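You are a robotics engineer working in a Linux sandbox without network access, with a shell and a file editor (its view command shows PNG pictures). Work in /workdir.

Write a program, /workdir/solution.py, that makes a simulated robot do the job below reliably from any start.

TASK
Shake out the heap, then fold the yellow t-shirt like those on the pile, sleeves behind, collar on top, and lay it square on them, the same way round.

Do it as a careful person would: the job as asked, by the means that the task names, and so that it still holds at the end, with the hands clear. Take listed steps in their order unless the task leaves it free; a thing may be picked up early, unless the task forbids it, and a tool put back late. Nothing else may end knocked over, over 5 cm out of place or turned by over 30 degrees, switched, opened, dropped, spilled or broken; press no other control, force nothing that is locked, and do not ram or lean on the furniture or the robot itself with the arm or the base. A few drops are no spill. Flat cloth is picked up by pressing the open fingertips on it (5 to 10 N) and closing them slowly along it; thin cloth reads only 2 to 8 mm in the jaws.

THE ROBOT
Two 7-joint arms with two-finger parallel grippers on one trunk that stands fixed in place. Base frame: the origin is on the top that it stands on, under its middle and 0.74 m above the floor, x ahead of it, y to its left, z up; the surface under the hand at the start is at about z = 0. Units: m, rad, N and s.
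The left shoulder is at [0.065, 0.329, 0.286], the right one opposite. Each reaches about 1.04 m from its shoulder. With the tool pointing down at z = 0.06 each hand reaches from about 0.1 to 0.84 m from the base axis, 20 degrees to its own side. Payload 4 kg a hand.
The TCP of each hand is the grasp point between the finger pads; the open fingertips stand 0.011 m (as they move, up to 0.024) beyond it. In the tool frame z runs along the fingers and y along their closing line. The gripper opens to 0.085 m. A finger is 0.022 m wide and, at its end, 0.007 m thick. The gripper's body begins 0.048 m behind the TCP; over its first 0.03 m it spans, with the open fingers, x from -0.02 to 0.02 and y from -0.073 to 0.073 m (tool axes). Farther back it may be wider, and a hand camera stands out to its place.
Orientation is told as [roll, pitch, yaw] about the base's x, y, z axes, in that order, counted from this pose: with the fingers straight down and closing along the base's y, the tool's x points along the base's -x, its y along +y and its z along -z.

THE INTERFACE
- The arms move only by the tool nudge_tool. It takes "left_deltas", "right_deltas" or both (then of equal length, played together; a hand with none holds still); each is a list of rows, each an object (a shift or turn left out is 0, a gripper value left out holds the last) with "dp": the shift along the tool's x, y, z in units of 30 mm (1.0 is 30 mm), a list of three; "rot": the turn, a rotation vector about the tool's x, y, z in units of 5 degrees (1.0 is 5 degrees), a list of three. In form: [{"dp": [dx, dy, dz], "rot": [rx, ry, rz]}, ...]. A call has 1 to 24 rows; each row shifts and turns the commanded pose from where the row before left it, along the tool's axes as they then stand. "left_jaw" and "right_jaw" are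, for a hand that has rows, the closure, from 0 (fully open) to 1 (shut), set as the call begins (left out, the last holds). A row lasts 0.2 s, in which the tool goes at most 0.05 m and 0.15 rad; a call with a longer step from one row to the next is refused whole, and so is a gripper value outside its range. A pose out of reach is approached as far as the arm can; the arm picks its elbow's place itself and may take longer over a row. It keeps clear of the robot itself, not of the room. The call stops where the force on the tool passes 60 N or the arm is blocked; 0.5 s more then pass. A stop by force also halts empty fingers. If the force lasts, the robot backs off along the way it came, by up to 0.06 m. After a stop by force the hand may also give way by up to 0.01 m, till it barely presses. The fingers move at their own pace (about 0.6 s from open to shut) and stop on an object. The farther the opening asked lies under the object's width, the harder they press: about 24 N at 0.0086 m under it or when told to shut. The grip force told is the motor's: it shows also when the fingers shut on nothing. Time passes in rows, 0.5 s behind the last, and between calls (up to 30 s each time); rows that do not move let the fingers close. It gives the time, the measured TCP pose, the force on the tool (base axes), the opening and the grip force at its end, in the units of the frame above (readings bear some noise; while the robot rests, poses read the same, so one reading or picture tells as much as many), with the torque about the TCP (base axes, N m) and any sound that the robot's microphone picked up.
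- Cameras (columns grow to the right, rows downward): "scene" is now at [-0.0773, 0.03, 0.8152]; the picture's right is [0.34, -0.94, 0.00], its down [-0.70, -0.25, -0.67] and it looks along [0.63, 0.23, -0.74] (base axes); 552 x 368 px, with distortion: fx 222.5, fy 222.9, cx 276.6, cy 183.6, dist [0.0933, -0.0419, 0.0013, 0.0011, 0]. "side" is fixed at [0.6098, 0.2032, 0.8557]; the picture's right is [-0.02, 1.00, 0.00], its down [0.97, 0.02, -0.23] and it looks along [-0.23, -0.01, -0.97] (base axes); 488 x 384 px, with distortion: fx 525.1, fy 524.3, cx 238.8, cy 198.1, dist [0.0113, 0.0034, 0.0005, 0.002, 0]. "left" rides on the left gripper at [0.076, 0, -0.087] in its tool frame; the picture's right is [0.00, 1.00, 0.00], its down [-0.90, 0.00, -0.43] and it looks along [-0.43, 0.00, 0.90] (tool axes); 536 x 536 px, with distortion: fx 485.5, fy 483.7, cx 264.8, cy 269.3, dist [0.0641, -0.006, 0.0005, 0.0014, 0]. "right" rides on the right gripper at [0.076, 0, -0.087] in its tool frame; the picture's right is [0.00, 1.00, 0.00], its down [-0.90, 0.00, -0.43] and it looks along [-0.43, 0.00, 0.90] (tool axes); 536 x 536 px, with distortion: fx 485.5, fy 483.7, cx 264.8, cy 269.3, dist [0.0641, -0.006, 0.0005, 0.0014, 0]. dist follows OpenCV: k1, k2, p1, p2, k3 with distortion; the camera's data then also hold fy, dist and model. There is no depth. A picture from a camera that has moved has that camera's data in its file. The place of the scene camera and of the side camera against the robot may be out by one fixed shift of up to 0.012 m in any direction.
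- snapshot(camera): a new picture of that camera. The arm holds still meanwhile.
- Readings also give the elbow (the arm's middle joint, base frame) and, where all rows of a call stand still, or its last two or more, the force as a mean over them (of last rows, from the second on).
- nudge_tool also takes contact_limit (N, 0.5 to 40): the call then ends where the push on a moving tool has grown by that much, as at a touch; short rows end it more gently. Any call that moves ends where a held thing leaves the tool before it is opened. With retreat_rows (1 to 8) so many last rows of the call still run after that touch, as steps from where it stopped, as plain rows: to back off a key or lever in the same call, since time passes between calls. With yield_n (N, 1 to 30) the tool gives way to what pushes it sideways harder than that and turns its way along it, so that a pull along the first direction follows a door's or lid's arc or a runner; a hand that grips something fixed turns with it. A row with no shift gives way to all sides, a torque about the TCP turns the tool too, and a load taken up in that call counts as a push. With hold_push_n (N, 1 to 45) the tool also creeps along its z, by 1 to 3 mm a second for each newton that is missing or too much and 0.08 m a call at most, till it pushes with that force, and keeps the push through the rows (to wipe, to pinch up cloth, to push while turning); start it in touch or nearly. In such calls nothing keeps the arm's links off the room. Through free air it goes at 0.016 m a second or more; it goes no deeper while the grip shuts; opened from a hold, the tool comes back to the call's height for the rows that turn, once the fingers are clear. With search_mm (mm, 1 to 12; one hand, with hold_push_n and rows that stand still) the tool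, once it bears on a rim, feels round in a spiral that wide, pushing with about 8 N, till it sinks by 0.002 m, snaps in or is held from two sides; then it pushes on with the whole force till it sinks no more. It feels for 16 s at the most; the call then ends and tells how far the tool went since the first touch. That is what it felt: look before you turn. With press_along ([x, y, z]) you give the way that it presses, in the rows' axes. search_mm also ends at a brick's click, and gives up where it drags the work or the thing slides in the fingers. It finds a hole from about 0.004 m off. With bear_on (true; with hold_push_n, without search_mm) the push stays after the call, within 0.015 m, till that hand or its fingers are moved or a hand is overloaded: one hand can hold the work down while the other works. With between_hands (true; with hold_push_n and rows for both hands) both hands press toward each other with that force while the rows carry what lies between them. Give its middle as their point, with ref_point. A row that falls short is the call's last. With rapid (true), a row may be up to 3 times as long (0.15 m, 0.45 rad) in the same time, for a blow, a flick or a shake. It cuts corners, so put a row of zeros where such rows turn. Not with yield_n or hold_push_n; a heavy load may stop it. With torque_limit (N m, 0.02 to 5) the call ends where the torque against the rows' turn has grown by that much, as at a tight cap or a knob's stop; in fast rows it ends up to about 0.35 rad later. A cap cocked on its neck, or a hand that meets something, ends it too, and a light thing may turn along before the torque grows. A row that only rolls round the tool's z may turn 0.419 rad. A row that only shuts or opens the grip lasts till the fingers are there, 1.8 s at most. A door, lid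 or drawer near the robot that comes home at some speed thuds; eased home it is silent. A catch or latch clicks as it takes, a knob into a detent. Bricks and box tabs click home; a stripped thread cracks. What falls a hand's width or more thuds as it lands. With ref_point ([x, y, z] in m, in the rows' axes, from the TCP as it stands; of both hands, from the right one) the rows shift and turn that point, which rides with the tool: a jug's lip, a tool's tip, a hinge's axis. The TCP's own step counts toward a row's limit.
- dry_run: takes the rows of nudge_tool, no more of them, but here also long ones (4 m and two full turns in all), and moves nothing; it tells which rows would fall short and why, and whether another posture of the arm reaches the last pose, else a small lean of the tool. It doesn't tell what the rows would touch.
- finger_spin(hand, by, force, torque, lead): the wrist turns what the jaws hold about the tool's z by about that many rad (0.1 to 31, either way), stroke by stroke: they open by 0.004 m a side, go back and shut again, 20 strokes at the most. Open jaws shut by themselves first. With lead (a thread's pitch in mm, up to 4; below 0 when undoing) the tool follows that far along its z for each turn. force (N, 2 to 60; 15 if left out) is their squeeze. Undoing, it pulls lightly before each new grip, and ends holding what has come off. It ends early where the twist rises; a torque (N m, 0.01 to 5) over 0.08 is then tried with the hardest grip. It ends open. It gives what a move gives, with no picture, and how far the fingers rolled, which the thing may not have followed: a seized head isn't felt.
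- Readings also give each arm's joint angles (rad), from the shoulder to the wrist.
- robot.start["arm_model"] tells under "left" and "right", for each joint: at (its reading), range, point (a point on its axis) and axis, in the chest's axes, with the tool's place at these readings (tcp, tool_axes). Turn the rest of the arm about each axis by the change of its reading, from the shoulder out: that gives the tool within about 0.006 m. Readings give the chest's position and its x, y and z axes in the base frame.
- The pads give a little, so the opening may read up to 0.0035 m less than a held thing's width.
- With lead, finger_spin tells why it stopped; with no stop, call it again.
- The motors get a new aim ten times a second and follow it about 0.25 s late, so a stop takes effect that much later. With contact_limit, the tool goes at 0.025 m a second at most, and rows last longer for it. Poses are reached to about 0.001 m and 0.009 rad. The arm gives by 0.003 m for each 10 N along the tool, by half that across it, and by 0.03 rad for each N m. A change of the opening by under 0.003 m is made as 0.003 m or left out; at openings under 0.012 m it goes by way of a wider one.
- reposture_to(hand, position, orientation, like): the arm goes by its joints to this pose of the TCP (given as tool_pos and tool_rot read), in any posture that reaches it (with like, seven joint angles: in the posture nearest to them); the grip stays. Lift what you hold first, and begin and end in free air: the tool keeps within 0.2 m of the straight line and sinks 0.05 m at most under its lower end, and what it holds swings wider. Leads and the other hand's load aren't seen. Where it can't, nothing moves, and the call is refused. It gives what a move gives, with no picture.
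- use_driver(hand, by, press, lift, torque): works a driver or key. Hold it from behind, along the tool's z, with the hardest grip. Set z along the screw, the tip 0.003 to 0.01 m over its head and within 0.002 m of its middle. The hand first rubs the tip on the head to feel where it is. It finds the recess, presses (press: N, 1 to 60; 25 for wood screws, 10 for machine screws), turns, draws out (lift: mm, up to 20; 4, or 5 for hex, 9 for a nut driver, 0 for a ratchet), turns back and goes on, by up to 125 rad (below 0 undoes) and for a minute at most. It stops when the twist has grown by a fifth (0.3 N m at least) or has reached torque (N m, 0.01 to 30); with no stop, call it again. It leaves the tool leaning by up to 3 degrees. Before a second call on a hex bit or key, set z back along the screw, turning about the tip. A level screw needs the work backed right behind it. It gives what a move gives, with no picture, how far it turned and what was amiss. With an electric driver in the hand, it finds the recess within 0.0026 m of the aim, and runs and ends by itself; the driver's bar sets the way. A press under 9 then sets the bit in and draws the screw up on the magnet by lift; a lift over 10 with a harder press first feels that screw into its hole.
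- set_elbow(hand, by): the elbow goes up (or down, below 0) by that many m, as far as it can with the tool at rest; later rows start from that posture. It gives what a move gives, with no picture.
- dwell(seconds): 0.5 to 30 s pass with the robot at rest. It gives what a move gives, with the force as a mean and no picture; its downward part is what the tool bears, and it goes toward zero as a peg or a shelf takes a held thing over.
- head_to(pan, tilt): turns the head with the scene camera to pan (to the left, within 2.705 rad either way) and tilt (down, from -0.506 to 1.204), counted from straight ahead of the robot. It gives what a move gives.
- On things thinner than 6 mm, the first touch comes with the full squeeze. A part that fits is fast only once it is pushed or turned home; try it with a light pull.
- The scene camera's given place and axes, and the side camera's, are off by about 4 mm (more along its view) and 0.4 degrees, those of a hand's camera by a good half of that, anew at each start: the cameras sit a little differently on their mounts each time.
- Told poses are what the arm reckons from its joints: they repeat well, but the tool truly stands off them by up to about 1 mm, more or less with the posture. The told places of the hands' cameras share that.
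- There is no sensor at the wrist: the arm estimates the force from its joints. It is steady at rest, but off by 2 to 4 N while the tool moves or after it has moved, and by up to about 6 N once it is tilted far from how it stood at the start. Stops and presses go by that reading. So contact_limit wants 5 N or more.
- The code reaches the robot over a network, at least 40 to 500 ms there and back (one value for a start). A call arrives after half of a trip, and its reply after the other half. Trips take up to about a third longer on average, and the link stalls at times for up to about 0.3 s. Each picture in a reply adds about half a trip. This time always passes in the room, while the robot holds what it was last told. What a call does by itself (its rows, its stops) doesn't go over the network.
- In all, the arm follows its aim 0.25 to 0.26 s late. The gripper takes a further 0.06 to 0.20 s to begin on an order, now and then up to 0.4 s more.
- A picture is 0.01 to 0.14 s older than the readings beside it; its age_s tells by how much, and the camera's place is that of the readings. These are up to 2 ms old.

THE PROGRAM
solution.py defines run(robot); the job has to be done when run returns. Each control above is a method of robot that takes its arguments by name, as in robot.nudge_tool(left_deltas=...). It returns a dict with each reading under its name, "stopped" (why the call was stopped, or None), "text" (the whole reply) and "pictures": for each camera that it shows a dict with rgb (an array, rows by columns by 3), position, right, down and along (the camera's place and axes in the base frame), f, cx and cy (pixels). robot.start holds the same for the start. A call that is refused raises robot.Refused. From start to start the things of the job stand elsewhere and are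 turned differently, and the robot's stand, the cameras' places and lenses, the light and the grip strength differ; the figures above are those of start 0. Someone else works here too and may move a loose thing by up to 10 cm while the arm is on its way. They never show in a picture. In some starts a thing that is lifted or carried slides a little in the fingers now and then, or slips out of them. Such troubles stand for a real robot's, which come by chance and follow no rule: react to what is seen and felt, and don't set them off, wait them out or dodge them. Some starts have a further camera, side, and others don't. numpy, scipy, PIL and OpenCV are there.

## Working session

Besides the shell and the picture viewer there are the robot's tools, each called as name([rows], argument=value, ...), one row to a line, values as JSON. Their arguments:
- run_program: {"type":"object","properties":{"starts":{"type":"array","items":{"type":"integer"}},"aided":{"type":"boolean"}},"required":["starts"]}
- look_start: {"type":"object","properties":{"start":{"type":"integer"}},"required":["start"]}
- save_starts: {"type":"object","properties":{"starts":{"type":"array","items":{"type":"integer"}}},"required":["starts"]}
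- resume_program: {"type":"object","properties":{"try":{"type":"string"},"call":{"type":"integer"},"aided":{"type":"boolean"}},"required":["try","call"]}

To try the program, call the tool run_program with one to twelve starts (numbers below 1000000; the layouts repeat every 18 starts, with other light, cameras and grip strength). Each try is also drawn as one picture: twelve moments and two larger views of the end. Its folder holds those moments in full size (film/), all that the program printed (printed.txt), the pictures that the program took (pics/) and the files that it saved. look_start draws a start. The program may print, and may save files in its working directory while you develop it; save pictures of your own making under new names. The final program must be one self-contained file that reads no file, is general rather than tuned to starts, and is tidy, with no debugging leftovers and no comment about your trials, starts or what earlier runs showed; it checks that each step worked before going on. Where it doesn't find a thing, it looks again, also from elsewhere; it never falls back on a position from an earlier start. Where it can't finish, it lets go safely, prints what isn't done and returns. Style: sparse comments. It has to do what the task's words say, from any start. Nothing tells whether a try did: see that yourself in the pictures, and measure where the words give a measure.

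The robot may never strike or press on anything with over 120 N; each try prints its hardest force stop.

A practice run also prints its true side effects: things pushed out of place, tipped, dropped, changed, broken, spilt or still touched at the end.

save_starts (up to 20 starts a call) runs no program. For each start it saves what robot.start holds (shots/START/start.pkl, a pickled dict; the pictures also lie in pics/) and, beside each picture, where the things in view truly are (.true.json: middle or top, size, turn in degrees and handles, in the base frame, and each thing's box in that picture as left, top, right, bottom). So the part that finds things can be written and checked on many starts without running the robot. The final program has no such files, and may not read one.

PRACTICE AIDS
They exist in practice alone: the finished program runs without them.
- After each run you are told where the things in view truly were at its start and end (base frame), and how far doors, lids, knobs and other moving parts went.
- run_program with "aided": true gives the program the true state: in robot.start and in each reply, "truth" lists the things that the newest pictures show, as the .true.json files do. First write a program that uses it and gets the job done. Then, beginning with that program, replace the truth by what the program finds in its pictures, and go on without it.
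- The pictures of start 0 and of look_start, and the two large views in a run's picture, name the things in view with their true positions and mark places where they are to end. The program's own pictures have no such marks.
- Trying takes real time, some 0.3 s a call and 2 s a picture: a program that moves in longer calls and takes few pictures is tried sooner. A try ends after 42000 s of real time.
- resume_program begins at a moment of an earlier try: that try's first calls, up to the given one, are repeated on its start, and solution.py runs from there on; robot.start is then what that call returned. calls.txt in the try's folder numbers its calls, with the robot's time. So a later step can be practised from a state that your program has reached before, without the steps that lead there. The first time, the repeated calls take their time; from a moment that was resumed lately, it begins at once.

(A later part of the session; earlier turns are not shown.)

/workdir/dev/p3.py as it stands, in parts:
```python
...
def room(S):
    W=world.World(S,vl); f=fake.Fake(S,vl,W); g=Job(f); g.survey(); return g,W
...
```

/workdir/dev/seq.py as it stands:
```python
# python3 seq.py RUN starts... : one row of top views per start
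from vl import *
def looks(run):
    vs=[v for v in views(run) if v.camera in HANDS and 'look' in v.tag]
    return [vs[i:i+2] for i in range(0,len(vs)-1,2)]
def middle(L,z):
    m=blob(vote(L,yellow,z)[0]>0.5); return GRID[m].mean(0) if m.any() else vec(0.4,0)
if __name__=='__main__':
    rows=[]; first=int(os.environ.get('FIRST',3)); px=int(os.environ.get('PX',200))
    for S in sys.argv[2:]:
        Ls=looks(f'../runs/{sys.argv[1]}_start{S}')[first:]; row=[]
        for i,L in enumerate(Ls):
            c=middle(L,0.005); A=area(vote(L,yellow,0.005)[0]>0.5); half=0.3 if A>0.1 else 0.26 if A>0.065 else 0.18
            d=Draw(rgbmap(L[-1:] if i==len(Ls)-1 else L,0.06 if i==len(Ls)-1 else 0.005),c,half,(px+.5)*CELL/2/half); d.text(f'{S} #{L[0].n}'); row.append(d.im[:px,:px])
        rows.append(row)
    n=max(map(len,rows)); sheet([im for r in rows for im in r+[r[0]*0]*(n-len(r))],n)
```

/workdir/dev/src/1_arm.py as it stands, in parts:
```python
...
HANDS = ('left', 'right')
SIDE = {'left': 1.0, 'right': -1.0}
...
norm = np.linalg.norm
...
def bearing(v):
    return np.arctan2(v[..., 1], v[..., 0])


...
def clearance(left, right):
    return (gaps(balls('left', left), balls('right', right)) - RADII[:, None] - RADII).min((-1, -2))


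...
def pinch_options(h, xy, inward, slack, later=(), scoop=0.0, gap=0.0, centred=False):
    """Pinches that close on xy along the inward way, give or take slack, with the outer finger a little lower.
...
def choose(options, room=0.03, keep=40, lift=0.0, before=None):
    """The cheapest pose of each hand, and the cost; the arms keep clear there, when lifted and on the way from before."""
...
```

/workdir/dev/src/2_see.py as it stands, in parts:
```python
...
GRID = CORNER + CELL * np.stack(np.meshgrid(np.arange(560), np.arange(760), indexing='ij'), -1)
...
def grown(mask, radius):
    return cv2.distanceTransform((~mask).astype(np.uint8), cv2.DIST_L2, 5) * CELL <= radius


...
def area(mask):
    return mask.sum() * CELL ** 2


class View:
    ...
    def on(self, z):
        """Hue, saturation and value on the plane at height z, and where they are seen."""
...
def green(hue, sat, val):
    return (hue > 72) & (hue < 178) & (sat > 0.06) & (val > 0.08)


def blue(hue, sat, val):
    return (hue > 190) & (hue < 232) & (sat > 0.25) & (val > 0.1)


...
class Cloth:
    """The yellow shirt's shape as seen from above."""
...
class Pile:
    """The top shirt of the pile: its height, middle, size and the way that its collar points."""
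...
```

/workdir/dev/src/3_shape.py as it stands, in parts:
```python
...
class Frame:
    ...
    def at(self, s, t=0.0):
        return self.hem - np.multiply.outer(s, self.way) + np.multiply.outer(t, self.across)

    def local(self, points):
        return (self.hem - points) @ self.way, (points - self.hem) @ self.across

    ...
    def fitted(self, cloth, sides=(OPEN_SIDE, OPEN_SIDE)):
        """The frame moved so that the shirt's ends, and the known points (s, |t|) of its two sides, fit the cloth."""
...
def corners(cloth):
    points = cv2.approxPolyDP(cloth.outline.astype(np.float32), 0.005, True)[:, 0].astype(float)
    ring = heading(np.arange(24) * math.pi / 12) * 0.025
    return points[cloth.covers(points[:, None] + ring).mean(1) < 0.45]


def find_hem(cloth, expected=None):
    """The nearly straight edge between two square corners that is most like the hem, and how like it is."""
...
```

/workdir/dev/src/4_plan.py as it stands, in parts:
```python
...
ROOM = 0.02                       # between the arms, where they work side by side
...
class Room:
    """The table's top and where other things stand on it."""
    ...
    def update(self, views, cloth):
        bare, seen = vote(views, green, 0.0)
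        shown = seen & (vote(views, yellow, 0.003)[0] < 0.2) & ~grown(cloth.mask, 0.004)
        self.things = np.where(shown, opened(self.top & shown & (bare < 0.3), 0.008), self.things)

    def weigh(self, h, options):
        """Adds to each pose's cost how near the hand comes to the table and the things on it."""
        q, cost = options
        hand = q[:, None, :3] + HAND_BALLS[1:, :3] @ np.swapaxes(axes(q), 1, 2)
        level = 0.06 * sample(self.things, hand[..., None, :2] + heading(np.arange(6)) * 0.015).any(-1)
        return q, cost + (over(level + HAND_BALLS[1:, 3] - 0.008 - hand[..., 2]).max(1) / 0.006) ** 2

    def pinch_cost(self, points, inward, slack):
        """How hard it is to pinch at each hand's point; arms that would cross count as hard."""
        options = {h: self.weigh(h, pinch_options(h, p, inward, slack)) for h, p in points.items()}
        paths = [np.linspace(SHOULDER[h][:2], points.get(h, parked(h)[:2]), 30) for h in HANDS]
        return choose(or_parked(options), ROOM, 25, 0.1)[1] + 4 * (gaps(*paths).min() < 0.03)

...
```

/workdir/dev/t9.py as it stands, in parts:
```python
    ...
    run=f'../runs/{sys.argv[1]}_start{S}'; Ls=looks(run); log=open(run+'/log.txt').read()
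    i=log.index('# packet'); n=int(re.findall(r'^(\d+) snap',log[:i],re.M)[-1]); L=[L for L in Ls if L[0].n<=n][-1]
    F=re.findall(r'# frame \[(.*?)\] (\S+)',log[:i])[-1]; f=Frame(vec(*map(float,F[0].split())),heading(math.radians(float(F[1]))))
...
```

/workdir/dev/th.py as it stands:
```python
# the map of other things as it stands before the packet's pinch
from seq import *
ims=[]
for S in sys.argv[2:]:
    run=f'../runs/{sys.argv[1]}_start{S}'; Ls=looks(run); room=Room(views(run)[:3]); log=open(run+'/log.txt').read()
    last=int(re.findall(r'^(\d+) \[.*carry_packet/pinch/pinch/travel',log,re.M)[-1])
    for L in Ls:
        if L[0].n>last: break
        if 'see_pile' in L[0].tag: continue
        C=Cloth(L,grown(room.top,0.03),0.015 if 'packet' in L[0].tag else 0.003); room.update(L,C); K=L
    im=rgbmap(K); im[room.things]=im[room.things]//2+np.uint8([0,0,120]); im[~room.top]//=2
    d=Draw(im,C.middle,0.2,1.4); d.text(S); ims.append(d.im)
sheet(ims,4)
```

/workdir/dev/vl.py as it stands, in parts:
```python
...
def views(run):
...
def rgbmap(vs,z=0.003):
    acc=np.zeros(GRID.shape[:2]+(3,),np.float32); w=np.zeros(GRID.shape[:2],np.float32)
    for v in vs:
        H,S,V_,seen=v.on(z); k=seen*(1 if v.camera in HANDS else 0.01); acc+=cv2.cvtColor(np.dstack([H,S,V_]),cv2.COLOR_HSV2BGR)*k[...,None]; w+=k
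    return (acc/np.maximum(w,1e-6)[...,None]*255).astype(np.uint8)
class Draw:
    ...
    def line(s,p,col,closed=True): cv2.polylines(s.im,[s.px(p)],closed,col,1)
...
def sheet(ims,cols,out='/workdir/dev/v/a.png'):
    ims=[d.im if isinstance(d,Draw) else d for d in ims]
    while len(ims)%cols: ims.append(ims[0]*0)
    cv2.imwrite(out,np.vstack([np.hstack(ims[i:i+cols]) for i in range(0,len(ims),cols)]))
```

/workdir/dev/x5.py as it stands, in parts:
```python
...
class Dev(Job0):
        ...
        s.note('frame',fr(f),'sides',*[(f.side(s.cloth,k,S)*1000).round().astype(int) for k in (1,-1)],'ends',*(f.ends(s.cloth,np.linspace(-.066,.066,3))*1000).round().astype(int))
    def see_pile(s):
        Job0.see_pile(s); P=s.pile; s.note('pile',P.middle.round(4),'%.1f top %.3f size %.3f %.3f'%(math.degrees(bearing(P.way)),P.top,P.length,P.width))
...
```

```bash
cd /workdir/runs; for s in 325 327 328 329 330 332 334 335 336 337 338 339; do echo "== $s"; grep "^#" 015_start$s/log.txt | grep -v "fold_in\|^# frame\|^# pile\|stretched\|lifted\|hanging" | cut -c1-170; done
```

```text
== 325
# cloth area 0.028 motif 0 whole True hem 0.00
# lay span 0.40 to [0.57 0.39] -20.0
# cloth area 0.094 motif 6 whole True hem 1.14 [0.49  0.637] 56.1 False
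# lay span 0.28 to [0.59 0.44] -10.0
# cloth area 0.136 motif 0 whole True hem 1.14 [0.582 0.446] -10.9 True
# packet [0.5152 0.4543] -13.6 size 0.225 0.186 fill 0.89 motif 36 beyond 
# misfit scene 20
# attempt missed the pile has been moved
# packet [0.5155 0.456 ] -7.3 size 0.205 0.191 fill 0.89 motif 40 beyond 
# misfit scene 20
# attempt missed the pile has been moved
# packet [0.5126 0.4726] -6.1 size 0.197 0.190 fill 0.88 motif 41 beyond 
# misfit scene 17
# attempt missed the pile has been moved
# packet [0.5093 0.4796] -1.8 size 0.194 0.189 fill 0.91 motif 41 beyond 
# misfit scene 21
# attempt missed the pile has been moved
# packet [0.5069 0.4909] 2.8 size 0.192 0.187 fill 0.90 motif 40 beyond 
# TROUBLE Trouble('the shirt could not be pinched')
== 327
# cloth area 0.029 motif 0 whole True hem 0.00
# lay span 0.40 to [0.44 0.28] 70.0
# cloth area 0.096 motif 7 whole True hem 1.09 [0.326 0.288] 115.9 False
# lay span 0.28 to [0.53 0.06] -30.0
# cloth area 0.137 motif 0 whole True hem 1.14 [0.526 0.045] -28.1 True
# packet [0.4636 0.0898] -23.5 size 0.215 0.197 fill 0.90 motif 28 beyond 
# packet [ 0.2544 -0.1479] 4.0 size 0.219 0.196 fill 0.93 motif 28 beyond [[-1, 10], [5, -1], [-5, 6], [1, 3]]
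# DONE
== 328
# cloth area 0.029 motif 0 whole True hem 0.00
# lay span 0.40 to [0.46 0.29] 0.0
# cloth area 0.096 motif 5 whole True hem 1.14 [0.29  0.496] 77.0 False
# lay span 0.28 to [0.6  0.06] -30.0
# cloth area 0.143 motif 0 whole True hem 1.14 [0.594 0.054] -31.6 True
# packet [0.519  0.0993] -26.3 size 0.219 0.201 fill 0.89 motif 33 beyond 
# packet [ 0.3299 -0.1805] 19.2 size 0.214 0.195 fill 0.90 motif 38 beyond [[9, -4], [-12, 16], [9, -8], [-12, 19]]
# DONE
== 329
# cloth area 0.029 motif 0 whole True hem 0.00
# lay span 0.40 to [0.44 0.29] 70.0
# cloth area 0.099 motif 2 whole True hem 1.15 [0.457 0.318] 68.4 False
# lay span 0.28 to [0.55 0.05] -30.0
# cloth area 0.136 motif 0 whole True hem 1.14 [0.549 0.055] -29.6 True
# packet [0.4704 0.1056] -26.4 size 0.207 0.205 fill 0.90 motif 32 beyond 
# misfit scene 35
# attempt missed the pile has been moved
# packet [0.4846 0.0999] -29.0 size 0.220 0.209 fill 0.88 motif 34 beyond 
# misfit scene 33
# attempt missed the pile has been moved
# packet [0.4824 0.1017] -31.0 size 0.208 0.207 fill 0.93 motif 36 beyond 
# misfit scene 31
# attempt missed the pile has been moved
# packet [0.4862 0.0937] -35.6 size 0.202 0.205 fill 0.94 motif 35 beyond 
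# misfit scene 31
# attempt missed the pile has been moved
# packet [0.4848 0.0918] -40.4 size 0.193 0.207 fill 0.93 motif 34 beyond 
# TROUBLE Trouble('the shirt could not be pinched')
== 330
# cloth area 0.028 motif 0 whole True hem 0.00
# lay span 0.40 to [0.45 0.29] 0.0
# cloth area 0.097 motif 0 whole True hem 1.12 [0.357 0.122] -66.8 False
# lay span 0.28 to [0.64 0.  ] -20.0
# cloth area 0.138 motif 0 whole True hem 1.13 [0.648 0.01 ] -19.1 True
# packet [0.5694 0.0532] -18.4 size 0.212 0.193 fill 0.93 motif 36 beyond 
# packet [ 0.3393 -0.2103] 12.9 size 0.212 0.193 fill 0.91 motif 35 beyond [[5, 5], [6, 2], [-9, 3], [-8, 4]]
# DONE
== 332
# cloth area 0.029 motif 0 whole True hem 0.00
# lay span 0.40 to [0.46 0.23] 0.0
# cloth area 0.097 motif 7 whole True hem 1.14 [0.296 0.438] 77.3 False
# lay span 0.28 to [ 0.37 -0.06] -70.0
# cloth area 0.146 motif 0 whole True hem 1.15 [ 0.364 -0.058] -69.5 True
# packet [0.3349 0.0265] -64.8 size 0.212 0.196 fill 0.91 motif 31 beyond 
# attempt missed a hand has not got all the layers
# packet [0.3287 0.0387] -68.2 size 0.224 0.194 fill 0.90 motif 31 beyond 
# packet [ 0.3538 -0.2428] 22.9 size 0.224 0.199 fill 0.90 motif 36 beyond [[7, 7], [10, 4], [-3, 7], [0, 4]]
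# DONE
== 334
# cloth area 0.029 motif 0 whole True hem 0.00
# lay span 0.40 to [0.46 0.29] 0.0
# cloth area 0.096 motif 14 whole True hem 1.11 [0.435 0.389] 43.5 False
# lay span 0.28 to [ 0.64 -0.02] -20.0
# TROUBLE Trouble('stopped in row 4 (left hand): the arm was blocked (hand on the other arm); the commanded pose is now the measured one')
# cloth area 0.096 motif 14 whole True hem 0.95 [0.435 0.389] 43.3 False
# lay span 0.28 to [ 0.65 -0.02] -20.0
# TROUBLE Trouble('stopped in row 4 (left hand): the arm was blocked (hand on the other arm); the commanded pose is now the measured one')
== 335
# cloth area 0.029 motif 0 whole True hem 0.00
# lay span 0.40 to [0.46 0.19] 80.0
# cloth area 0.094 motif 0 whole True hem 1.14 [0.268 0.116] 148.5 False
# lay span 0.28 to [ 0.65 -0.04] -20.0
# cloth area 0.139 motif 0 whole True hem 1.14 [ 0.65  -0.047] -24.7 True
# packet [ 0.5765 -0.0108] -23.7 size 0.213 0.187 fill 0.92 motif 36 beyond 
# packet [ 0.3516 -0.2511] 3.2 size 0.212 0.191 fill 0.90 motif 34 beyond [[17, 4], [16, -1], [-22, -2], [-23, 5]]
# DONE
== 336
# cloth area 0.029 motif 0 whole True hem 0.00
# lay span 0.40 to [0.46 0.3 ] 0.0
# cloth area 0.100 motif 4 whole True hem 1.15 [0.339 0.133] -73.1 False
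# lay span 0.28 to [0.62 0.09] -30.0
# cloth area 0.138 motif 0 whole True hem 1.15 [0.62  0.092] -29.9 True
# packet [0.5448 0.1391] -27.1 size 0.226 0.199 fill 0.90 motif 38 beyond 
# attempt missed a hand has not got all the layers
# packet [0.5269 0.1474] -27.7 size 0.225 0.202 fill 0.89 motif 40 beyond 
# packet [ 0.3307 -0.0826] -16.7 size 0.220 0.202 fill 0.88 motif 31 beyond [[3, 15], [12, 2], [-7, 12], [2, 5]]
# DONE
== 337
# cloth area 0.029 motif 0 whole True hem 0.00
# lay span 0.40 to [0.46 0.29] 0.0
# cloth area 0.096 motif 0 whole True hem 1.13 [0.35  0.111] -70.1 False
# lay span 0.28 to [0.65 0.08] -20.0
# cloth area 0.141 motif 0 whole True hem 1.15 [0.652 0.082] -21.4 True
# packet [0.5724 0.1174] -20.8 size 0.218 0.189 fill 0.89 motif 33 beyond 
# packet [ 0.3592 -0.166 ] 24.6 size 0.217 0.193 fill 0.91 motif 34 beyond [[9, -10], [-11, 17], [7, -5], [-13, 12]]
# DONE
== 338
# cloth area 0.029 motif 0 whole True hem 0.00
# lay span 0.40 to [0.33 0.1 ] -100.0
# cloth area 0.096 motif 0 whole True hem 1.14 [0.181 0.215] -165.6 False
# lay span 0.28 to [0.55 0.17] -20.0
# cloth area 0.143 motif 0 whole True hem 1.15 [0.551 0.173] -19.8 True
# packet [0.4689 0.2035] -15.8 size 0.220 0.198 fill 0.91 motif 34 beyond 
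# packet [ 0.2261 -0.0213] 1.7 size 0.226 0.203 fill 0.91 motif 33 beyond [[14, 9], [4, 11], [4, 0], [-6, 20]]
# DONE
== 339
# cloth area 0.029 motif 0 whole True hem 0.00
# lay span 0.40 to [0.48 0.09] 10.0
# cloth area 0.098 motif 0 whole True hem 1.14 [0.336 0.251] 80.0 False
# lay span 0.28 to [ 0.64 -0.02] -20.0
# cloth area 0.143 motif 0 whole True hem 1.14 [ 0.641 -0.026] -20.4 True
# packet [0.5539 0.0098] -18.4 size 0.213 0.198 fill 0.90 motif 35 beyond 
# packet [ 0.3734 -0.2707] 21.2 size 0.214 0.195 fill 0.93 motif 33 beyond [[9, -3], [-6, 10], [3, -6], [-12, 13]]
# DONE
```

```bash
cd /workdir/dev; cat ends.py; PX=250 python3 ends.py 015 325 327 328 329 330 332 335 336 337 338 339
```

```text
# python3 ends.py RUN starts: flat, strip, packet on table, final(s)
from seq import *
px=int(os.environ.get('PX',280)); rows=[]
for S in sys.argv[2:]:
    run=f'../runs/{sys.argv[1]}_start{S}'; Ls=looks(run); log=open(run+'/log.txt').read().split('\n')
    def at(pat):
        out=[]; n=0
        for l in log:
            m=re.match(r'(\d+) ',l)
            if m: n=int(m[1])
            if re.search(pat,l): out.append(n)
        return out
    def look(n): return [L for L in Ls if L[0].n<=n][-1]
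    P=np.array(lay.truth(int(S)%18)['folded blue t-shirt']['centre'][:2]); row=[]
    picks=[(at('^# fold_in')[:1],0.3,0.005),(at('fold_across/pinch')[:1],0.26,0.005),(at('^# packet')[:1],0.17,0.015),(at(r'^# packet.*beyond \[')[:1],0.17,0.062)]
    for n,half,z in picks:
        if not n: row.append(np.zeros((px,px,3),np.uint8)); continue
        L=look(n[0])
        for V in ([L[:1],L[1:]] if z>0.05 else [L]):
            d=Draw(rgbmap(V,z),P if z>0.05 else middle(L,0.005),half,(px+.5)*CELL/2/half); d.text(f'{S} #{L[0].n}'); row.append(d.im[:px,:px])
    rows.append(row+[row[0]*0]*(5-len(row)))
sheet(sum(rows,[]),5)
```

View /workdir/dev/v/a.png

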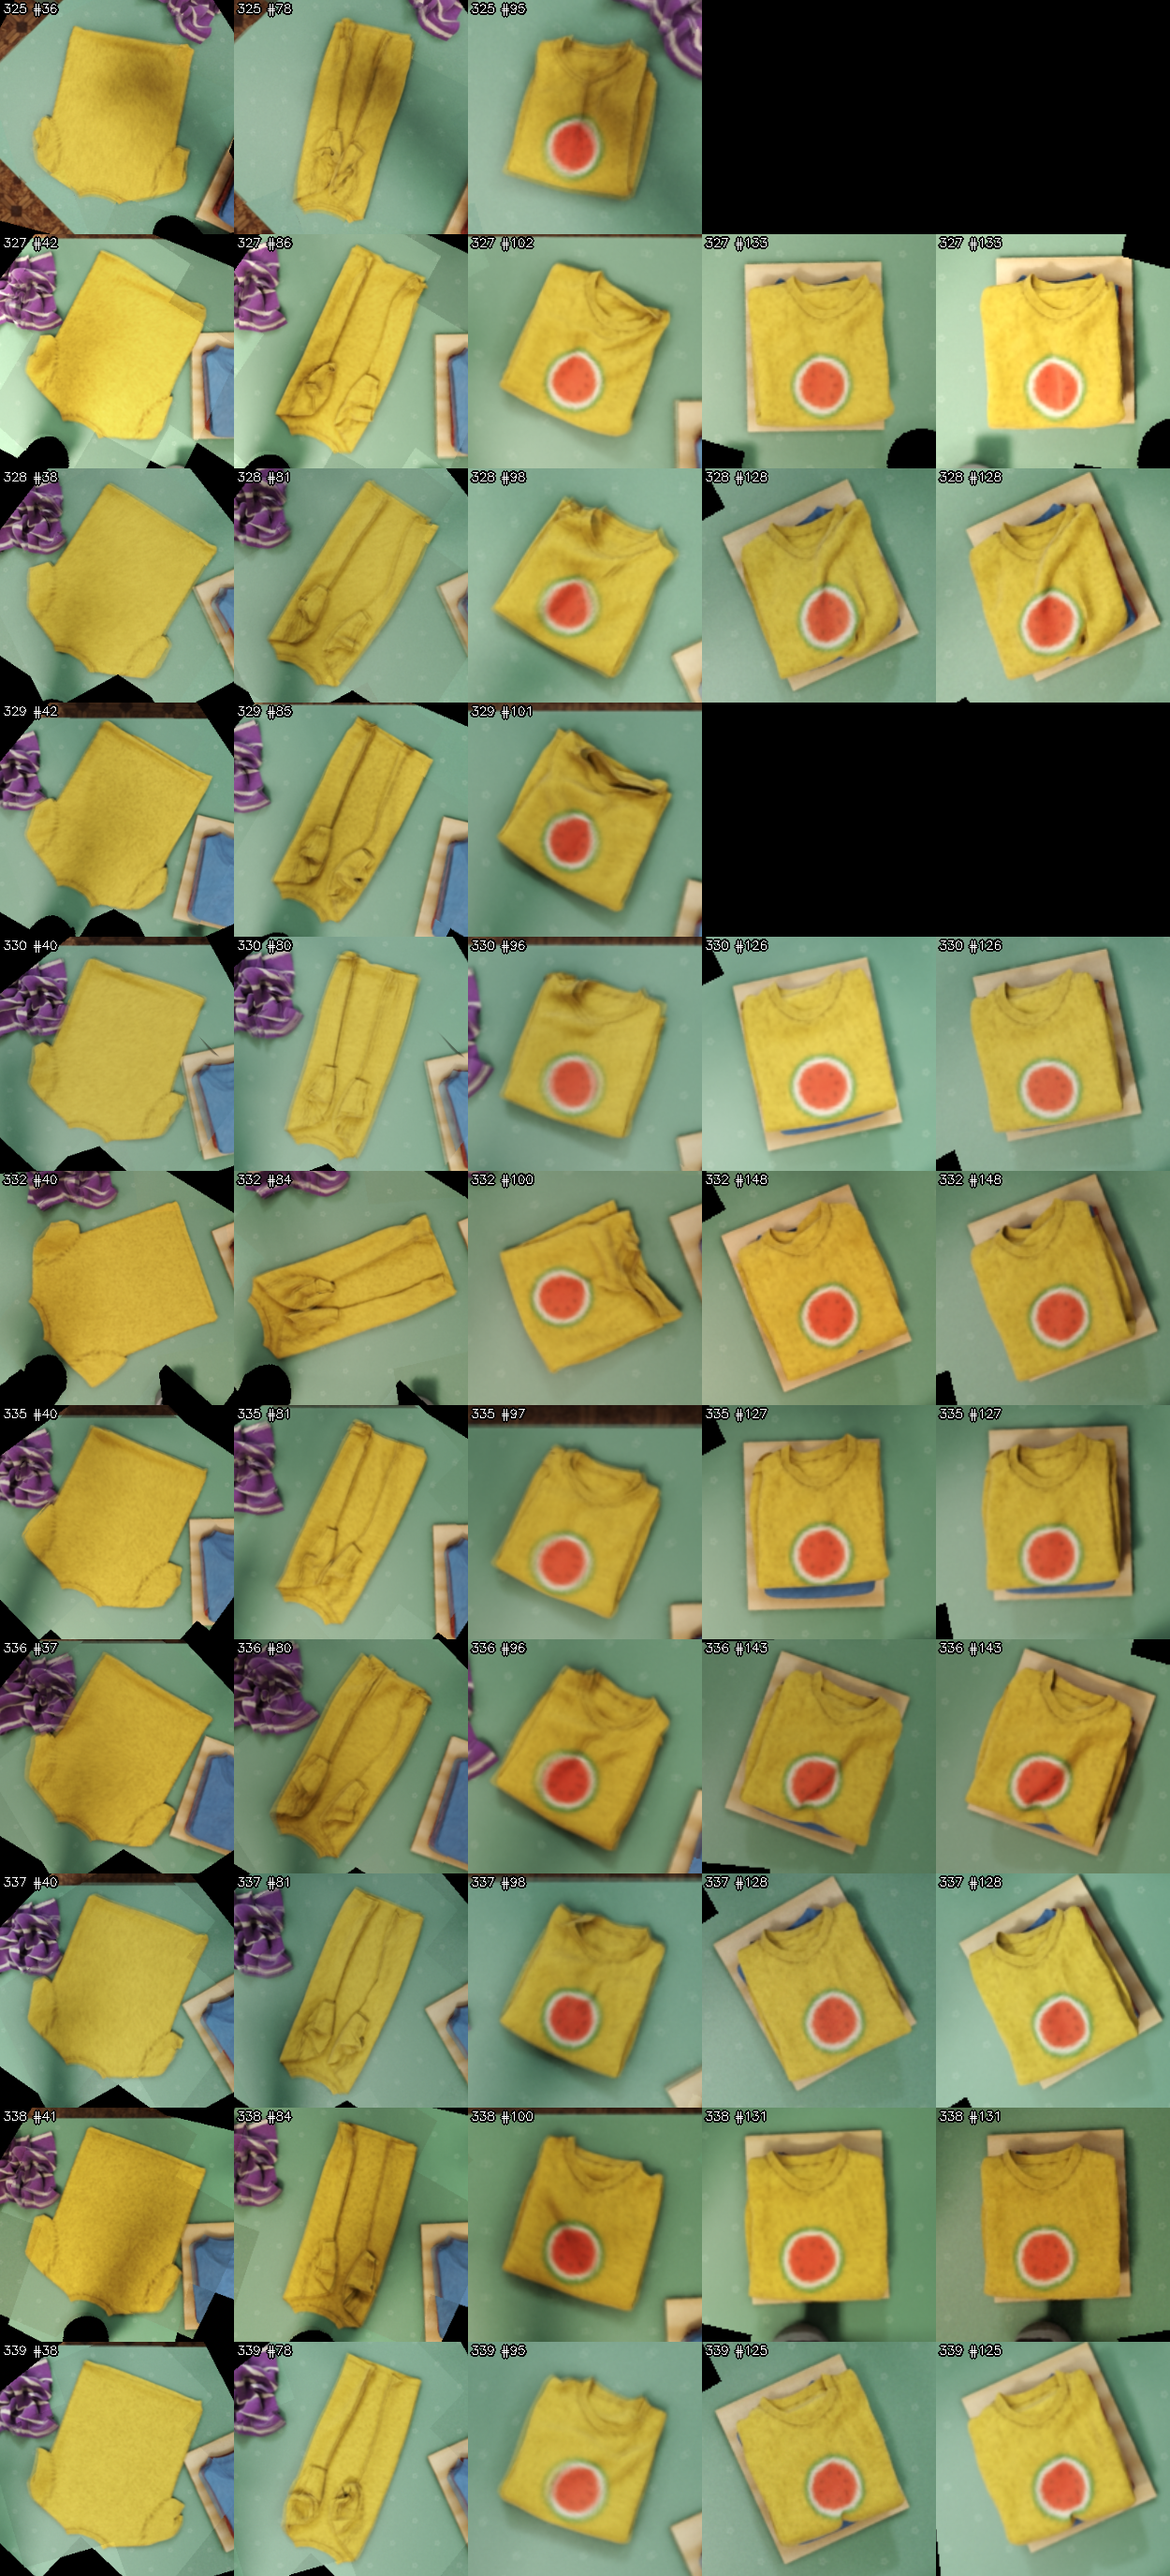

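```bash
cd /workdir/dev; cat > mf.py <<'E'
from seq import *
ims=[]
for S in sys.argv[2:]:
    run=f'../runs/{sys.argv[1]}_start{S}'; vs=views(run); log=open(run+'/log.txt').read()
    i=log.index('# misfit scene'); n=int(re.findall(r'^(\d+) snap',log[:i],re.M)[-1]); v=[v for v in vs if v.n==n][0]
    P=Pile([L for L in looks(run) if 'see_pile' in L[0].tag][0]); *hsv,seen=v.on(P.top)
    rim=grown(P.mask,0.025)&grown(~P.mask,0.025); bad=seen&(norm(GRID-P.middle,axis=-1)<0.3)&~rim&np.where(P.mask,green(*hsv),blue(*hsv))
    print(S,area(bad&P.mask),area(bad&~P.mask),[np.percentile(c[bad],[10,50,90]).round(2) for c in hsv])
    im=rgbmap([v],P.top); d=Draw(im,P.middle,0.3,1.5); im=im.copy(); im[bad]=(0,0,255); e=Draw(im,P.middle,0.3,1.5); e.line(P.corners(0),(255,255,255)); ims+=[d.im,e.im]
sheet(ims,2)
E
python3 mf.py 015 325 329; grep -v "snap" ../runs/015_start334/log.txt | sed -n '/lay span 0.28/,$p' | cut -c1-210 | head -30
```

```text
325 0.0 0.002008 [array([220.09, 226.36, 229.09]), array([0.26, 0.27, 0.29]), array([0.16, 0.27, 0.33])]
329 0.000248 0.003232 [array([196.33, 216.67, 221.25]), array([0.25, 0.27, 0.29]), array([0.2 , 0.24, 0.42])]
# lay span 0.28 to [ 0.64 -0.02] -20.0
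24 [60.2|1321] nudge spread/spread/lay_from_hem/lay/lay/pinch/pinch/travel 6 left hand out of reach, approached as far as the arm can: row 4 (row 4: the arm would meet the other arm; short by 0.058 m and 0.209 
      l [0.4229, 0.3394, 0.286] [223, 5, 0] F[0.1, 0.3, 0.7] w0.0297 q[0.17, 0.1, 0.22, 1.83, -0.03, 1.13, -0.69]
      r [0.3767, 0.2516, 0.2714] [-110, 4, 30] F[-0.7, -3.4, -1.6] w0.0301 q[0.84, 0.57, -0.21, 1.35, -0.17, 0.76, 0.34]
# TROUBLE Trouble('stopped in row 4 (left hand): the arm was blocked (hand on the other arm); the commanded pose is now the measured one')
26 [64.7|1339] nudge survey/look/travel 13
      l [0.3746, 0.5254, 0.4877] [200, 18, -4] F[-1.2, 0.7, 1.8] w0.0847 q[-0.27, -0.01, 0.5, 1.33, -0.26, 1.63, 0.39]
      r [0.4402, -0.2797, 0.5022] [-151, 9, 25] F[-2.0, -3.8, -1.7] w0.0851 q[0.02, 0.09, 0.29, 1.25, -0.49, 1.75, 0.67]
27 [68.3|1352] repos survey/look/unwind/reposture 0
      l [0.3778, 0.5342, 0.4781] [199, 18, -7] F[0.0, 1.1, 1.0] w0.0847 q[-0.92, 0.05, -0.11, 1.31, -0.3, 1.64, 0.45]
      r [0.4403, -0.2796, 0.5022] [-151, 9, 25] F[-2.0, -3.8, -1.7] w0.0851 q[0.02, 0.09, 0.29, 1.25, -0.49, 1.75, 0.67]
31 [71.9|1370] nudge spread/spread/see_cloth/see_cloth/look/travel 6
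      l [0.4005, 0.4211, 0.4817] [174, 12, -18] F[-1.0, 1.5, -0.5] w0.0847 q[-0.8, 0.07, -0.22, 1.3, -0.37, 1.75, 0.61]
      r [0.3032, 0.1826, 0.4654] [-113, 10, 33] F[-2.6, -3.6, 0.1] w0.0851 q[0.84, 0.21, -0.3, 1.29, -0.04, 1.05, 0.06]
# cloth area 0.096 motif 14 whole True hem 0.95 [0.435 0.389] 43.3 False
# lay span 0.28 to [ 0.65 -0.02] -20.0
34 [76.8|1395] nudge spread/spread/lay_from_hem/lay/lay/pinch/pinch/travel 6 left hand out of reach, approached as far as the arm can: row 4 (row 4: the arm would meet the other arm; short by 0.055 m and 0.209 
      l [0.4325, 0.3322, 0.2792] [226, 5, -2] F[-0.9, 2.7, 0.7] w0.0297 q[-0.14, 0.13, -0.11, 1.82, -0.03, 1.1, -0.76]
      r [0.3805, 0.2407, 0.2669] [-110, 3, 28] F[-1.4, -3.4, -3.7] w0.0304 q[0.75, 0.6, -0.35, 1.32, -0.04, 0.81, 0.24]
# TROUBLE Trouble('stopped in row 4 (left hand): the arm was blocked (hand on the other arm); the commanded pose is now the measured one')
```

View /workdir/dev/v/a.png

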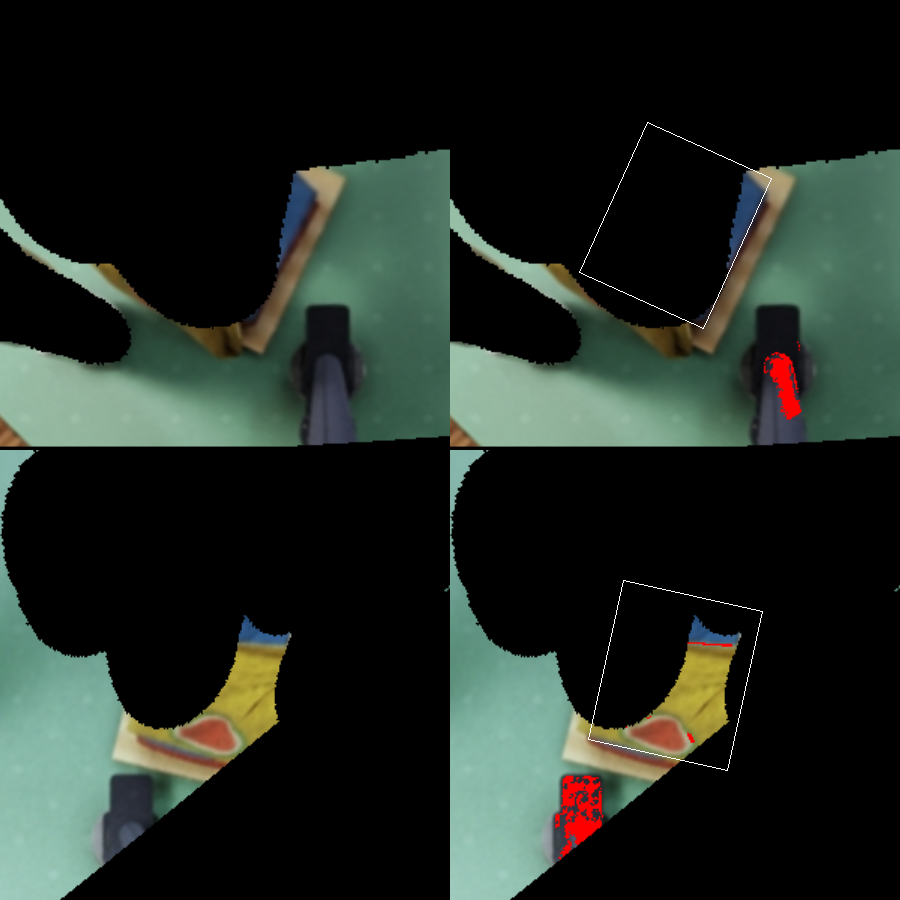

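```bash
cd /workdir/dev; grep -v snap ../runs/015_start334/log.txt | sed -n '/lay\/let_go/,/lay span 0.28/p' | cut -c1-170 | head -20; grep -n "^2[3-5]" ../runs/015_start334/calls.txt | cut -c1-300; cat > r334.py <<'E'
from seq import *
run='../runs/015_start334'; Ls=looks(run); room=Room(views(run)[:3])
for L in Ls[:3]: C=Cloth(L,grown(room.top,0.03)); room.update(L,C)
hem,score=find_hem(C); print(hem.hem,np.degrees(bearing(hem.way)),C.motif,hem.fitted(C).local(C.outline)[0].max())
edges={k:hem.at(0,k*0.14) for k in (1,-1)}
for k in (1,-1):
    pts={h:edges[k*SIDE[h]] for h in HANDS}; print(k,pts,room.pinch_cost(pts,hem.way,0.5))
    q,c=choose({h:room.weigh(h,pinch_options(h,pts[h],hem.way,0.5)) for h in HANDS},ROOM,25,0.1)
    print({h:(q[h][:3].round(3),np.degrees(q[h][3:]).round()) for h in q},c,clearance(q['left'],q['right']))
d=Draw(rgbmap(L),(0.35,0.25),0.42,1.5); d.line(np.array([*edges.values()]),(0,0,255)); sheet([d],1)
E
python3 r334.py
```

```text
19 [46.8|1263] nudge spread/spread/shake_out/lay_out/lay/lay/let_go 7
      l [0.0985, 0.4987, 0.1043] [180, 22, -21] F[1.3, 1.6, -1.0] w0.0304 q[-1.77, 0.43, 0.08, 2.36, -0.38, 0.85, 2.18]
      r [0.1067, 0.0925, 0.0899] [-180, 1, 0] F[1.2, 0.1, -1.0] w0.0304 q[1.42, 0.56, -0.07, 1.89, 0.09, 0.69, -1.56]
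20 [52.2|1286] nudge spread/spread/shake_out/lay_out/lay/lay/see_cloth/see_cloth/look/travel 12
      l [0.3911, 0.4198, 0.481] [173, 12, -18] F[-0.3, 1.9, -0.7] w0.0851 q[-0.29, 0.04, 0.33, 1.33, -0.39, 1.77, 0.67]
      r [0.2941, 0.1824, 0.4649] [-113, 10, 33] F[-2.2, -1.2, -0.5] w0.0851 q[0.47, 0.27, -0.84, 1.31, 0.2, 1.04, -0.1]
21 [55.1|1296] repos spread/spread/shake_out/lay_out/lay/lay/see_cloth/see_cloth/look/unwind/reposture 0
      l [0.3911, 0.4198, 0.4811] [173, 12, -18] F[-0.8, -0.6, -0.3] w0.0851 q[-0.29, 0.04, 0.34, 1.34, -0.4, 1.78, 0.68]
      r [0.2939, 0.1806, 0.466] [-113, 10, 33] F[-2.0, -2.4, -1.8] w0.0851 q[0.98, 0.18, -0.11, 1.32, -0.11, 1.04, 0.12]
# cloth area 0.096 motif 14 whole True hem 1.11 [0.435 0.389] 43.5 False
# lay span 0.28 to [ 0.64 -0.02] -20.0
23:23 55.6 s snapshot
24:24 60.2 s nudge_tool
25:25 60.5 s snapshot
[0.45100001 0.27799999] -3.3018670643479378 0.0013599999999999999 0.42724547282487396
1 {'left': array([0.45906352, 0.41776759]), 'right': array([0.44293649, 0.1382324 ])} 0.06082739664973567
{'left': (array([0.459, 0.42 , 0.025]), array([267.,  -0.,  -5.])), 'right': (array([0.443, 0.138, 0.024]), array([-93.,   0.,  -0.]))} 0.06082739664973567 0.14520815000966272
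-1 {'left': array([0.44293649, 0.1382324 ]), 'right': array([0.45906352, 0.41776759])} 7.389239702759354
{'left': (array([0.444, 0.134, 0.025]), array([106.,  -3.,  10.])), 'right': (array([0.454, 0.409, 0.026]), array([-122.,   14.,   22.]))} 3.3892397027593537 0.018774047898065797
```

View /workdir/dev/v/a.png

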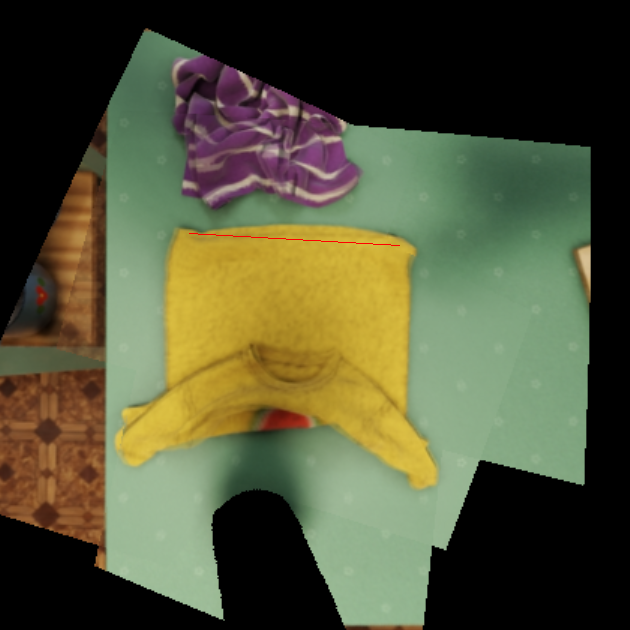

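```bash
cd /workdir/dev; python3 t9.py 015 325 327 328 329 330 332 335 336 337 338 339; python3 rot.py 015; for s in 328 332 336; do echo $s; grep -A2 "pinch_packet/pinch/pinch 4\|carry_packet [0-9]" ../runs/015_start$s/log.txt | grep -v "^--" | cut -c1-110; done
```

```text
328
104 [210.1|4963] nudge stack/stack/attempt/attempt/logged/carry_packet/pinch_packet/pinch/pinch 4
      l [0.6221, 0.1293, 0.0308] [64, -10, -1] F[0.5, -0.7, 1.2] w0.0561 q[0.32, 1.08, 0.02, 0.99, -0.09, 1.24
      r [0.5594, -0.0007, 0.0322] [-296, -5, 8] F[1.5, 0.5, 0.1] w0.0552 q[0.65, 0.98, 0.32, 1.24, -0.52, 1.02
106 [214.4|5267] nudge stack/stack/attempt/attempt/logged/carry_packet/pinch_packet/pinch/pinch 4
      l [0.5979, 0.141, 0.0296] [64, -10, -1] F[-0.1, -0.3, 12.6] w0.0071 q[0.31, 1.01, 0.02, 1.14, -0.08, 1.1
      r [0.5357, 0.0158, 0.0303] [-296, -5, 9] F[-0.6, 1.3, 11.2] w0.008 q[0.69, 0.96, 0.3, 1.31, -0.53, 0.97,
107 [216.9|5530] nudge stack/stack/attempt/attempt/logged/carry_packet 6
      l [0.512, 0.1845, 0.1546] [64, -7, -7] F[0.5, 0.0, -0.1] w0.0067 q[0.19, 0.61, -0.04, 1.55, -0.13, 1.09,
      r [0.4515, 0.0547, 0.1529] [-296, -7, 7] F[1.4, 2.4, -1.2] w0.0076 q[0.89, 0.73, 0.38, 1.36, -0.46, 1.17
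332
105 [243.5|4930] nudge stack/stack/attempt/attempt/logged/carry_packet/pinch_packet/pinch/pinch 4
      l [0.4363, -0.0143, 0.0329] [31, -22, -3] F[0.1, 0.4, 1.4] w0.0505 q[0.39, 1.03, -0.4, 1.27, 0.07, 1.17,
      r [0.303, -0.077, 0.0329] [-155, 10, 14] F[-0.7, -0.4, -0.8] w0.0505 q[0.41, 0.62, -0.44, 2.46, -0.77, -
107 [248.4|5248] nudge stack/stack/attempt/attempt/logged/carry_packet/pinch_packet/pinch/pinch 4
      l [0.4215, 0.0062, 0.031] [31, -22, -3] F[-0.5, 0.2, 8.5] w0.0049 q[0.36, 0.99, -0.4, 1.38, 0.08, 1.1, 1
      r [0.2943, -0.0493, 0.0305] [-155, 10, 15] F[-1.8, 0.3, 10.0] w0.0084 q[0.52, 0.64, -0.43, 2.43, -0.82, 
122 [277.0|5596] nudge stack/stack/attempt/attempt/logged/carry_packet/pinch_packet/pinch/pinch 4
      l [0.4177, -0.003, 0.032] [185, -6, 8] F[-0.7, 0.1, 0.2] w0.0642 q[0.9, 0.87, 0.23, 1.5, -0.16, 0.96, -0
      r [0.2961, -0.0558, 0.0326] [-158, 7, 12] F[-1.2, -0.4, -1.1] w0.0642 q[0.69, 0.57, -0.15, 2.37, -0.7, -
124 [283.0|6011] nudge stack/stack/attempt/attempt/logged/carry_packet/pinch_packet/pinch/pinch 4
      l [0.4151, 0.0277, 0.0299] [185, -6, 8] F[-2.2, 1.6, 15.8] w0.0084 q[0.87, 0.83, 0.23, 1.6, -0.15, 0.9, 
      r [0.2869, -0.0201, 0.0294] [-158, 7, 13] F[-1.8, 1.5, 15.2] w0.0099 q[0.8, 0.6, -0.12, 2.31, -0.74, -0.
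125 [285.3|6208] nudge stack/stack/attempt/attempt/logged/carry_packet 6
      l [0.3817, 0.1128, 0.1499] [185, -7, 0] F[-2.7, -2.3, -0.3] w0.008 q[0.68, 0.45, 0.18, 1.84, -0.16, 0.96
      r [0.2528, 0.0597, 0.1485] [-158, 7, 7] F[0.8, -1.1, -1.8] w0.0091 q[1.62, 0.44, 0.63, 1.98, -0.34, 0.66
336
102 [224.8|4656] nudge stack/stack/attempt/attempt/logged/carry_packet/pinch_packet/pinch/pinch 4
      l [0.653, 0.1643, 0.0317] [243, -10, -1] F[-0.5, 0.5, -0.8] w0.0524 q[0.32, 1.13, 0.23, 0.87, -0.26, 1.3
      r [0.5888, 0.0349, 0.032] [-117, -5, 8] F[-0.1, 0.8, -0.2] w0.0524 q[0.48, 1.07, -0.09, 1.02, -0.1, 1.07
104 [233.1|5315] nudge stack/stack/attempt/attempt/logged/carry_packet/pinch_packet/pinch/pinch 4
      l [0.6308, 0.1756, 0.0297] [243, -10, -1] F[0.1, 0.6, 11.1] w0.0047 q[0.33, 1.07, 0.22, 1.03, -0.26, 1.2
      r [0.5651, 0.0515, 0.0318] [-117, -5, 9] F[-3.4, 0.7, 12.6] w0.008 q[0.51, 1.04, -0.1, 1.09, -0.11, 1.01
117 [258.0|5716] nudge stack/stack/attempt/attempt/logged/carry_packet/pinch_packet/pinch/pinch 4
      l [0.6295, 0.1683, 0.0317] [242, -10, 0] F[-0.6, -0.3, -1.5] w0.0593 q[0.3, 1.07, 0.13, 1.01, -0.17, 1.2
      r [0.5693, 0.0519, 0.0319] [-117, -3, 13] F[-0.6, 1.3, 1.2] w0.0587 q[0.57, 1.0, 0.07, 1.19, -0.37, 0.91
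119 [262.8|6032] nudge stack/stack/attempt/attempt/logged/carry_packet/pinch_packet/pinch/pinch 4
      l [0.6029, 0.1811, 0.0302] [242, -10, 0] F[-4.0, 1.0, 14.9] w0.0068 q[0.3, 1.0, 0.13, 1.17, -0.17, 1.15,
      r [0.5428, 0.0719, 0.0322] [-117, -3, 14] F[-3.8, 2.3, 13.1] w0.0076 q[0.61, 0.97, 0.06, 1.25, -0.37, 0.
120 [265.6|6246] nudge stack/stack/attempt/attempt/logged/carry_packet 6
      l [0.5159, 0.2285, 0.1555] [242, -7, -7] F[-1.3, 0.1, -0.4] w0.0065 q[0.18, 0.6, 0.09, 1.56, -0.2, 1.1, 
      r [0.455, 0.1141, 0.1573] [-117, 7, 7] F[-0.5, 0.4, 0.6] w0.0068 q[0.98, 0.69, 0.24, 1.39, -0.18, 0.92, Traceback (most recent call last):
  File "/workdir/dev/t9.py", line 10, in <module>
    lo,hi=f.ends(C,t); l0,h0=f.ends(strip,t); gap=re.search(r'carry_packet/pinch/pinch/travel.*\n.* w(\S+)',log)[1]
                                                  ~~~~~~~~~~~~~~~~~~~~~~~~~~~~~~~~~~~~~~~~~~~~~~~~~~~~~~~~~~~~~~^^^
TypeError: 'NoneType' object is not subscriptable
Traceback (most recent call last):
  File "/workdir/dev/rot.py", line 10, in <module>
    (a,b),wl,wr=hands('carry_packet/pinch/pinch 4'); (c,d),wl2,wr2=hands(r'nudge \S*lay_packet \d+')
                ~~~~~^^^^^^^^^^^^^^^^^^^^^^^^^^^^^^
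  File "/workdir/dev/rot.py", line 8, in hands
    g=re.findall(pat+r'.*\n\s+l (\[.*?\]) (\[.*?\]).* w(\S+) .*\n\s+r (\[.*?\]) (\[.*?\]).* w(\S+) ',head)[-1]
      ~~~~~~~~~~~~~~~~~~~~~~~~~~~~~~~~~~~~~~~~~~~~~~~~~~~~~~~~~~~~~~~~~~~~~~~~~~~~~~~~~~~~~~~~~~~~~~~~~~~~^^^^
IndexError: list index out of range
```

View /workdir/dev/v/a.png

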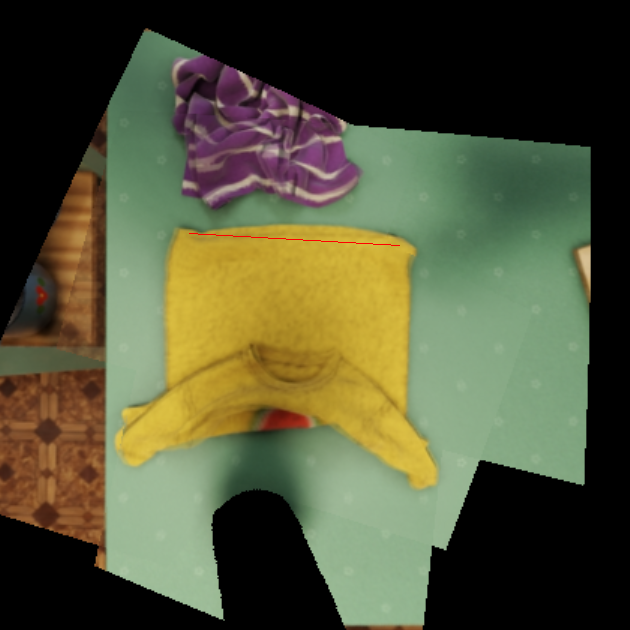

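```bash
cd /workdir/dev; sed -i "s#carry_packet/pinch/pinch#_packet/pinch/pinch#" t9.py rot.py th.py; python3 t9.py 015 325 327 328 329 330 332 335 336 337 338 339; python3 rot.py 015
```

```text
325 strip hem [-2.  1.  0.] top [421. 423. 424.] | packet end [-10. -16.   2.] fold [191. 194. 186.] gap 0.0524
327 strip hem [-6.  5.  1.] top [419. 421. 428.] | packet end [-10.  -8.  -3.] fold [192. 194. 190.] gap 0.0512
328 strip hem [-4. -3.  2.] top [422. 425. 428.] | packet end [ -1. -12. -17.] fold [194. 197. 187.] gap 0.0561
329 strip hem [-1.  3.  4.] top [420. 421. 422.] | packet end [-5.  5. -3.] fold [189. 199. 195.] gap 0.0483
330 strip hem [-8.  3. -1.] top [422. 423. 425.] | packet end [-6. -8. -7.] fold [195. 198. 196.] gap 0.05
332 strip hem [ 1. -3. -3.] top [422. 424. 428.] | packet end [ -3.   3. -20.] fold [193. 194. 184.] gap 0.0505
335 strip hem [ 3.  6. -5.] top [421. 419. 425.] | packet end [ 3. -5. -5.] fold [198. 190. 193.] gap 0.0484
336 strip hem [-7.  4.  3.] top [419. 421. 424.] | packet end [ -2. -10. -11.] fold [199. 204. 200.] gap 0.0524
337 strip hem [-2.  0. -1.] top [426. 426. 426.] | packet end [ 2. -7. -5.] fold [194. 202. 199.] gap 0.048
338 strip hem [ 0. -2.  2.] top [429. 425. 428.] | packet end [-13.  -6.  -1.] fold [196. 199. 196.] gap 0.0569
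339 strip hem [-2. -3. -3.] top [422. 426. 429.] | packet end [ 8. -1. -3.] fold [198. 203. 196.] gap 0.0493
327 final  +1.7 lat  +2 | turn   26 packet-strip  +1.4 grips-packet  -0.9 laid  -1.0 span 135 w 8.8>8.0 8.8>8.4
328 final  -6.3 lat  +2 | turn   52 packet-strip  +5.2 grips-packet  -0.1 laid  +0.1 span 135 w 7.1>6.3 8.0>7.1
330 final  +0.3 lat  +1 | turn   31 packet-strip  +1.2 grips-packet  -0.6 laid  -1.1 span 131 w 8.5>7.5 7.5>7.3
332 final  +0.8 lat  +0 | turn   90 packet-strip  +0.8 grips-packet  -1.4 laid  -0.3 span 131 w 8.4>7.6 9.9>9.1
335 final  -0.2 lat  +3 | turn   27 packet-strip  +3.2 grips-packet  -2.9 laid  -0.8 span 122 w 10.4>9.2 7.6>6.9
336 final  +2.6 lat  +1 | turn    8 packet-strip  +3.0 grips-packet  -1.2 laid  +0.4 span 118 w 6.8>6.5 7.6>6.8
337 final  -5.8 lat  -3 | turn   51 packet-strip  +1.9 grips-packet  -0.1 laid  -0.3 span 125 w 7.0>6.2 8.2>5.9
338 final  -2.9 lat  +4 | turn   20 packet-strip  +3.1 grips-packet  -0.6 laid  +0.0 span 133 w 10.1>9.4 6.5>6.5
339 final  -4.3 lat  +1 | turn   44 packet-strip  +2.3 grips-packet  -0.3 laid  -0.9 span 123 w 5.4>5.1 7.1>6.5
```

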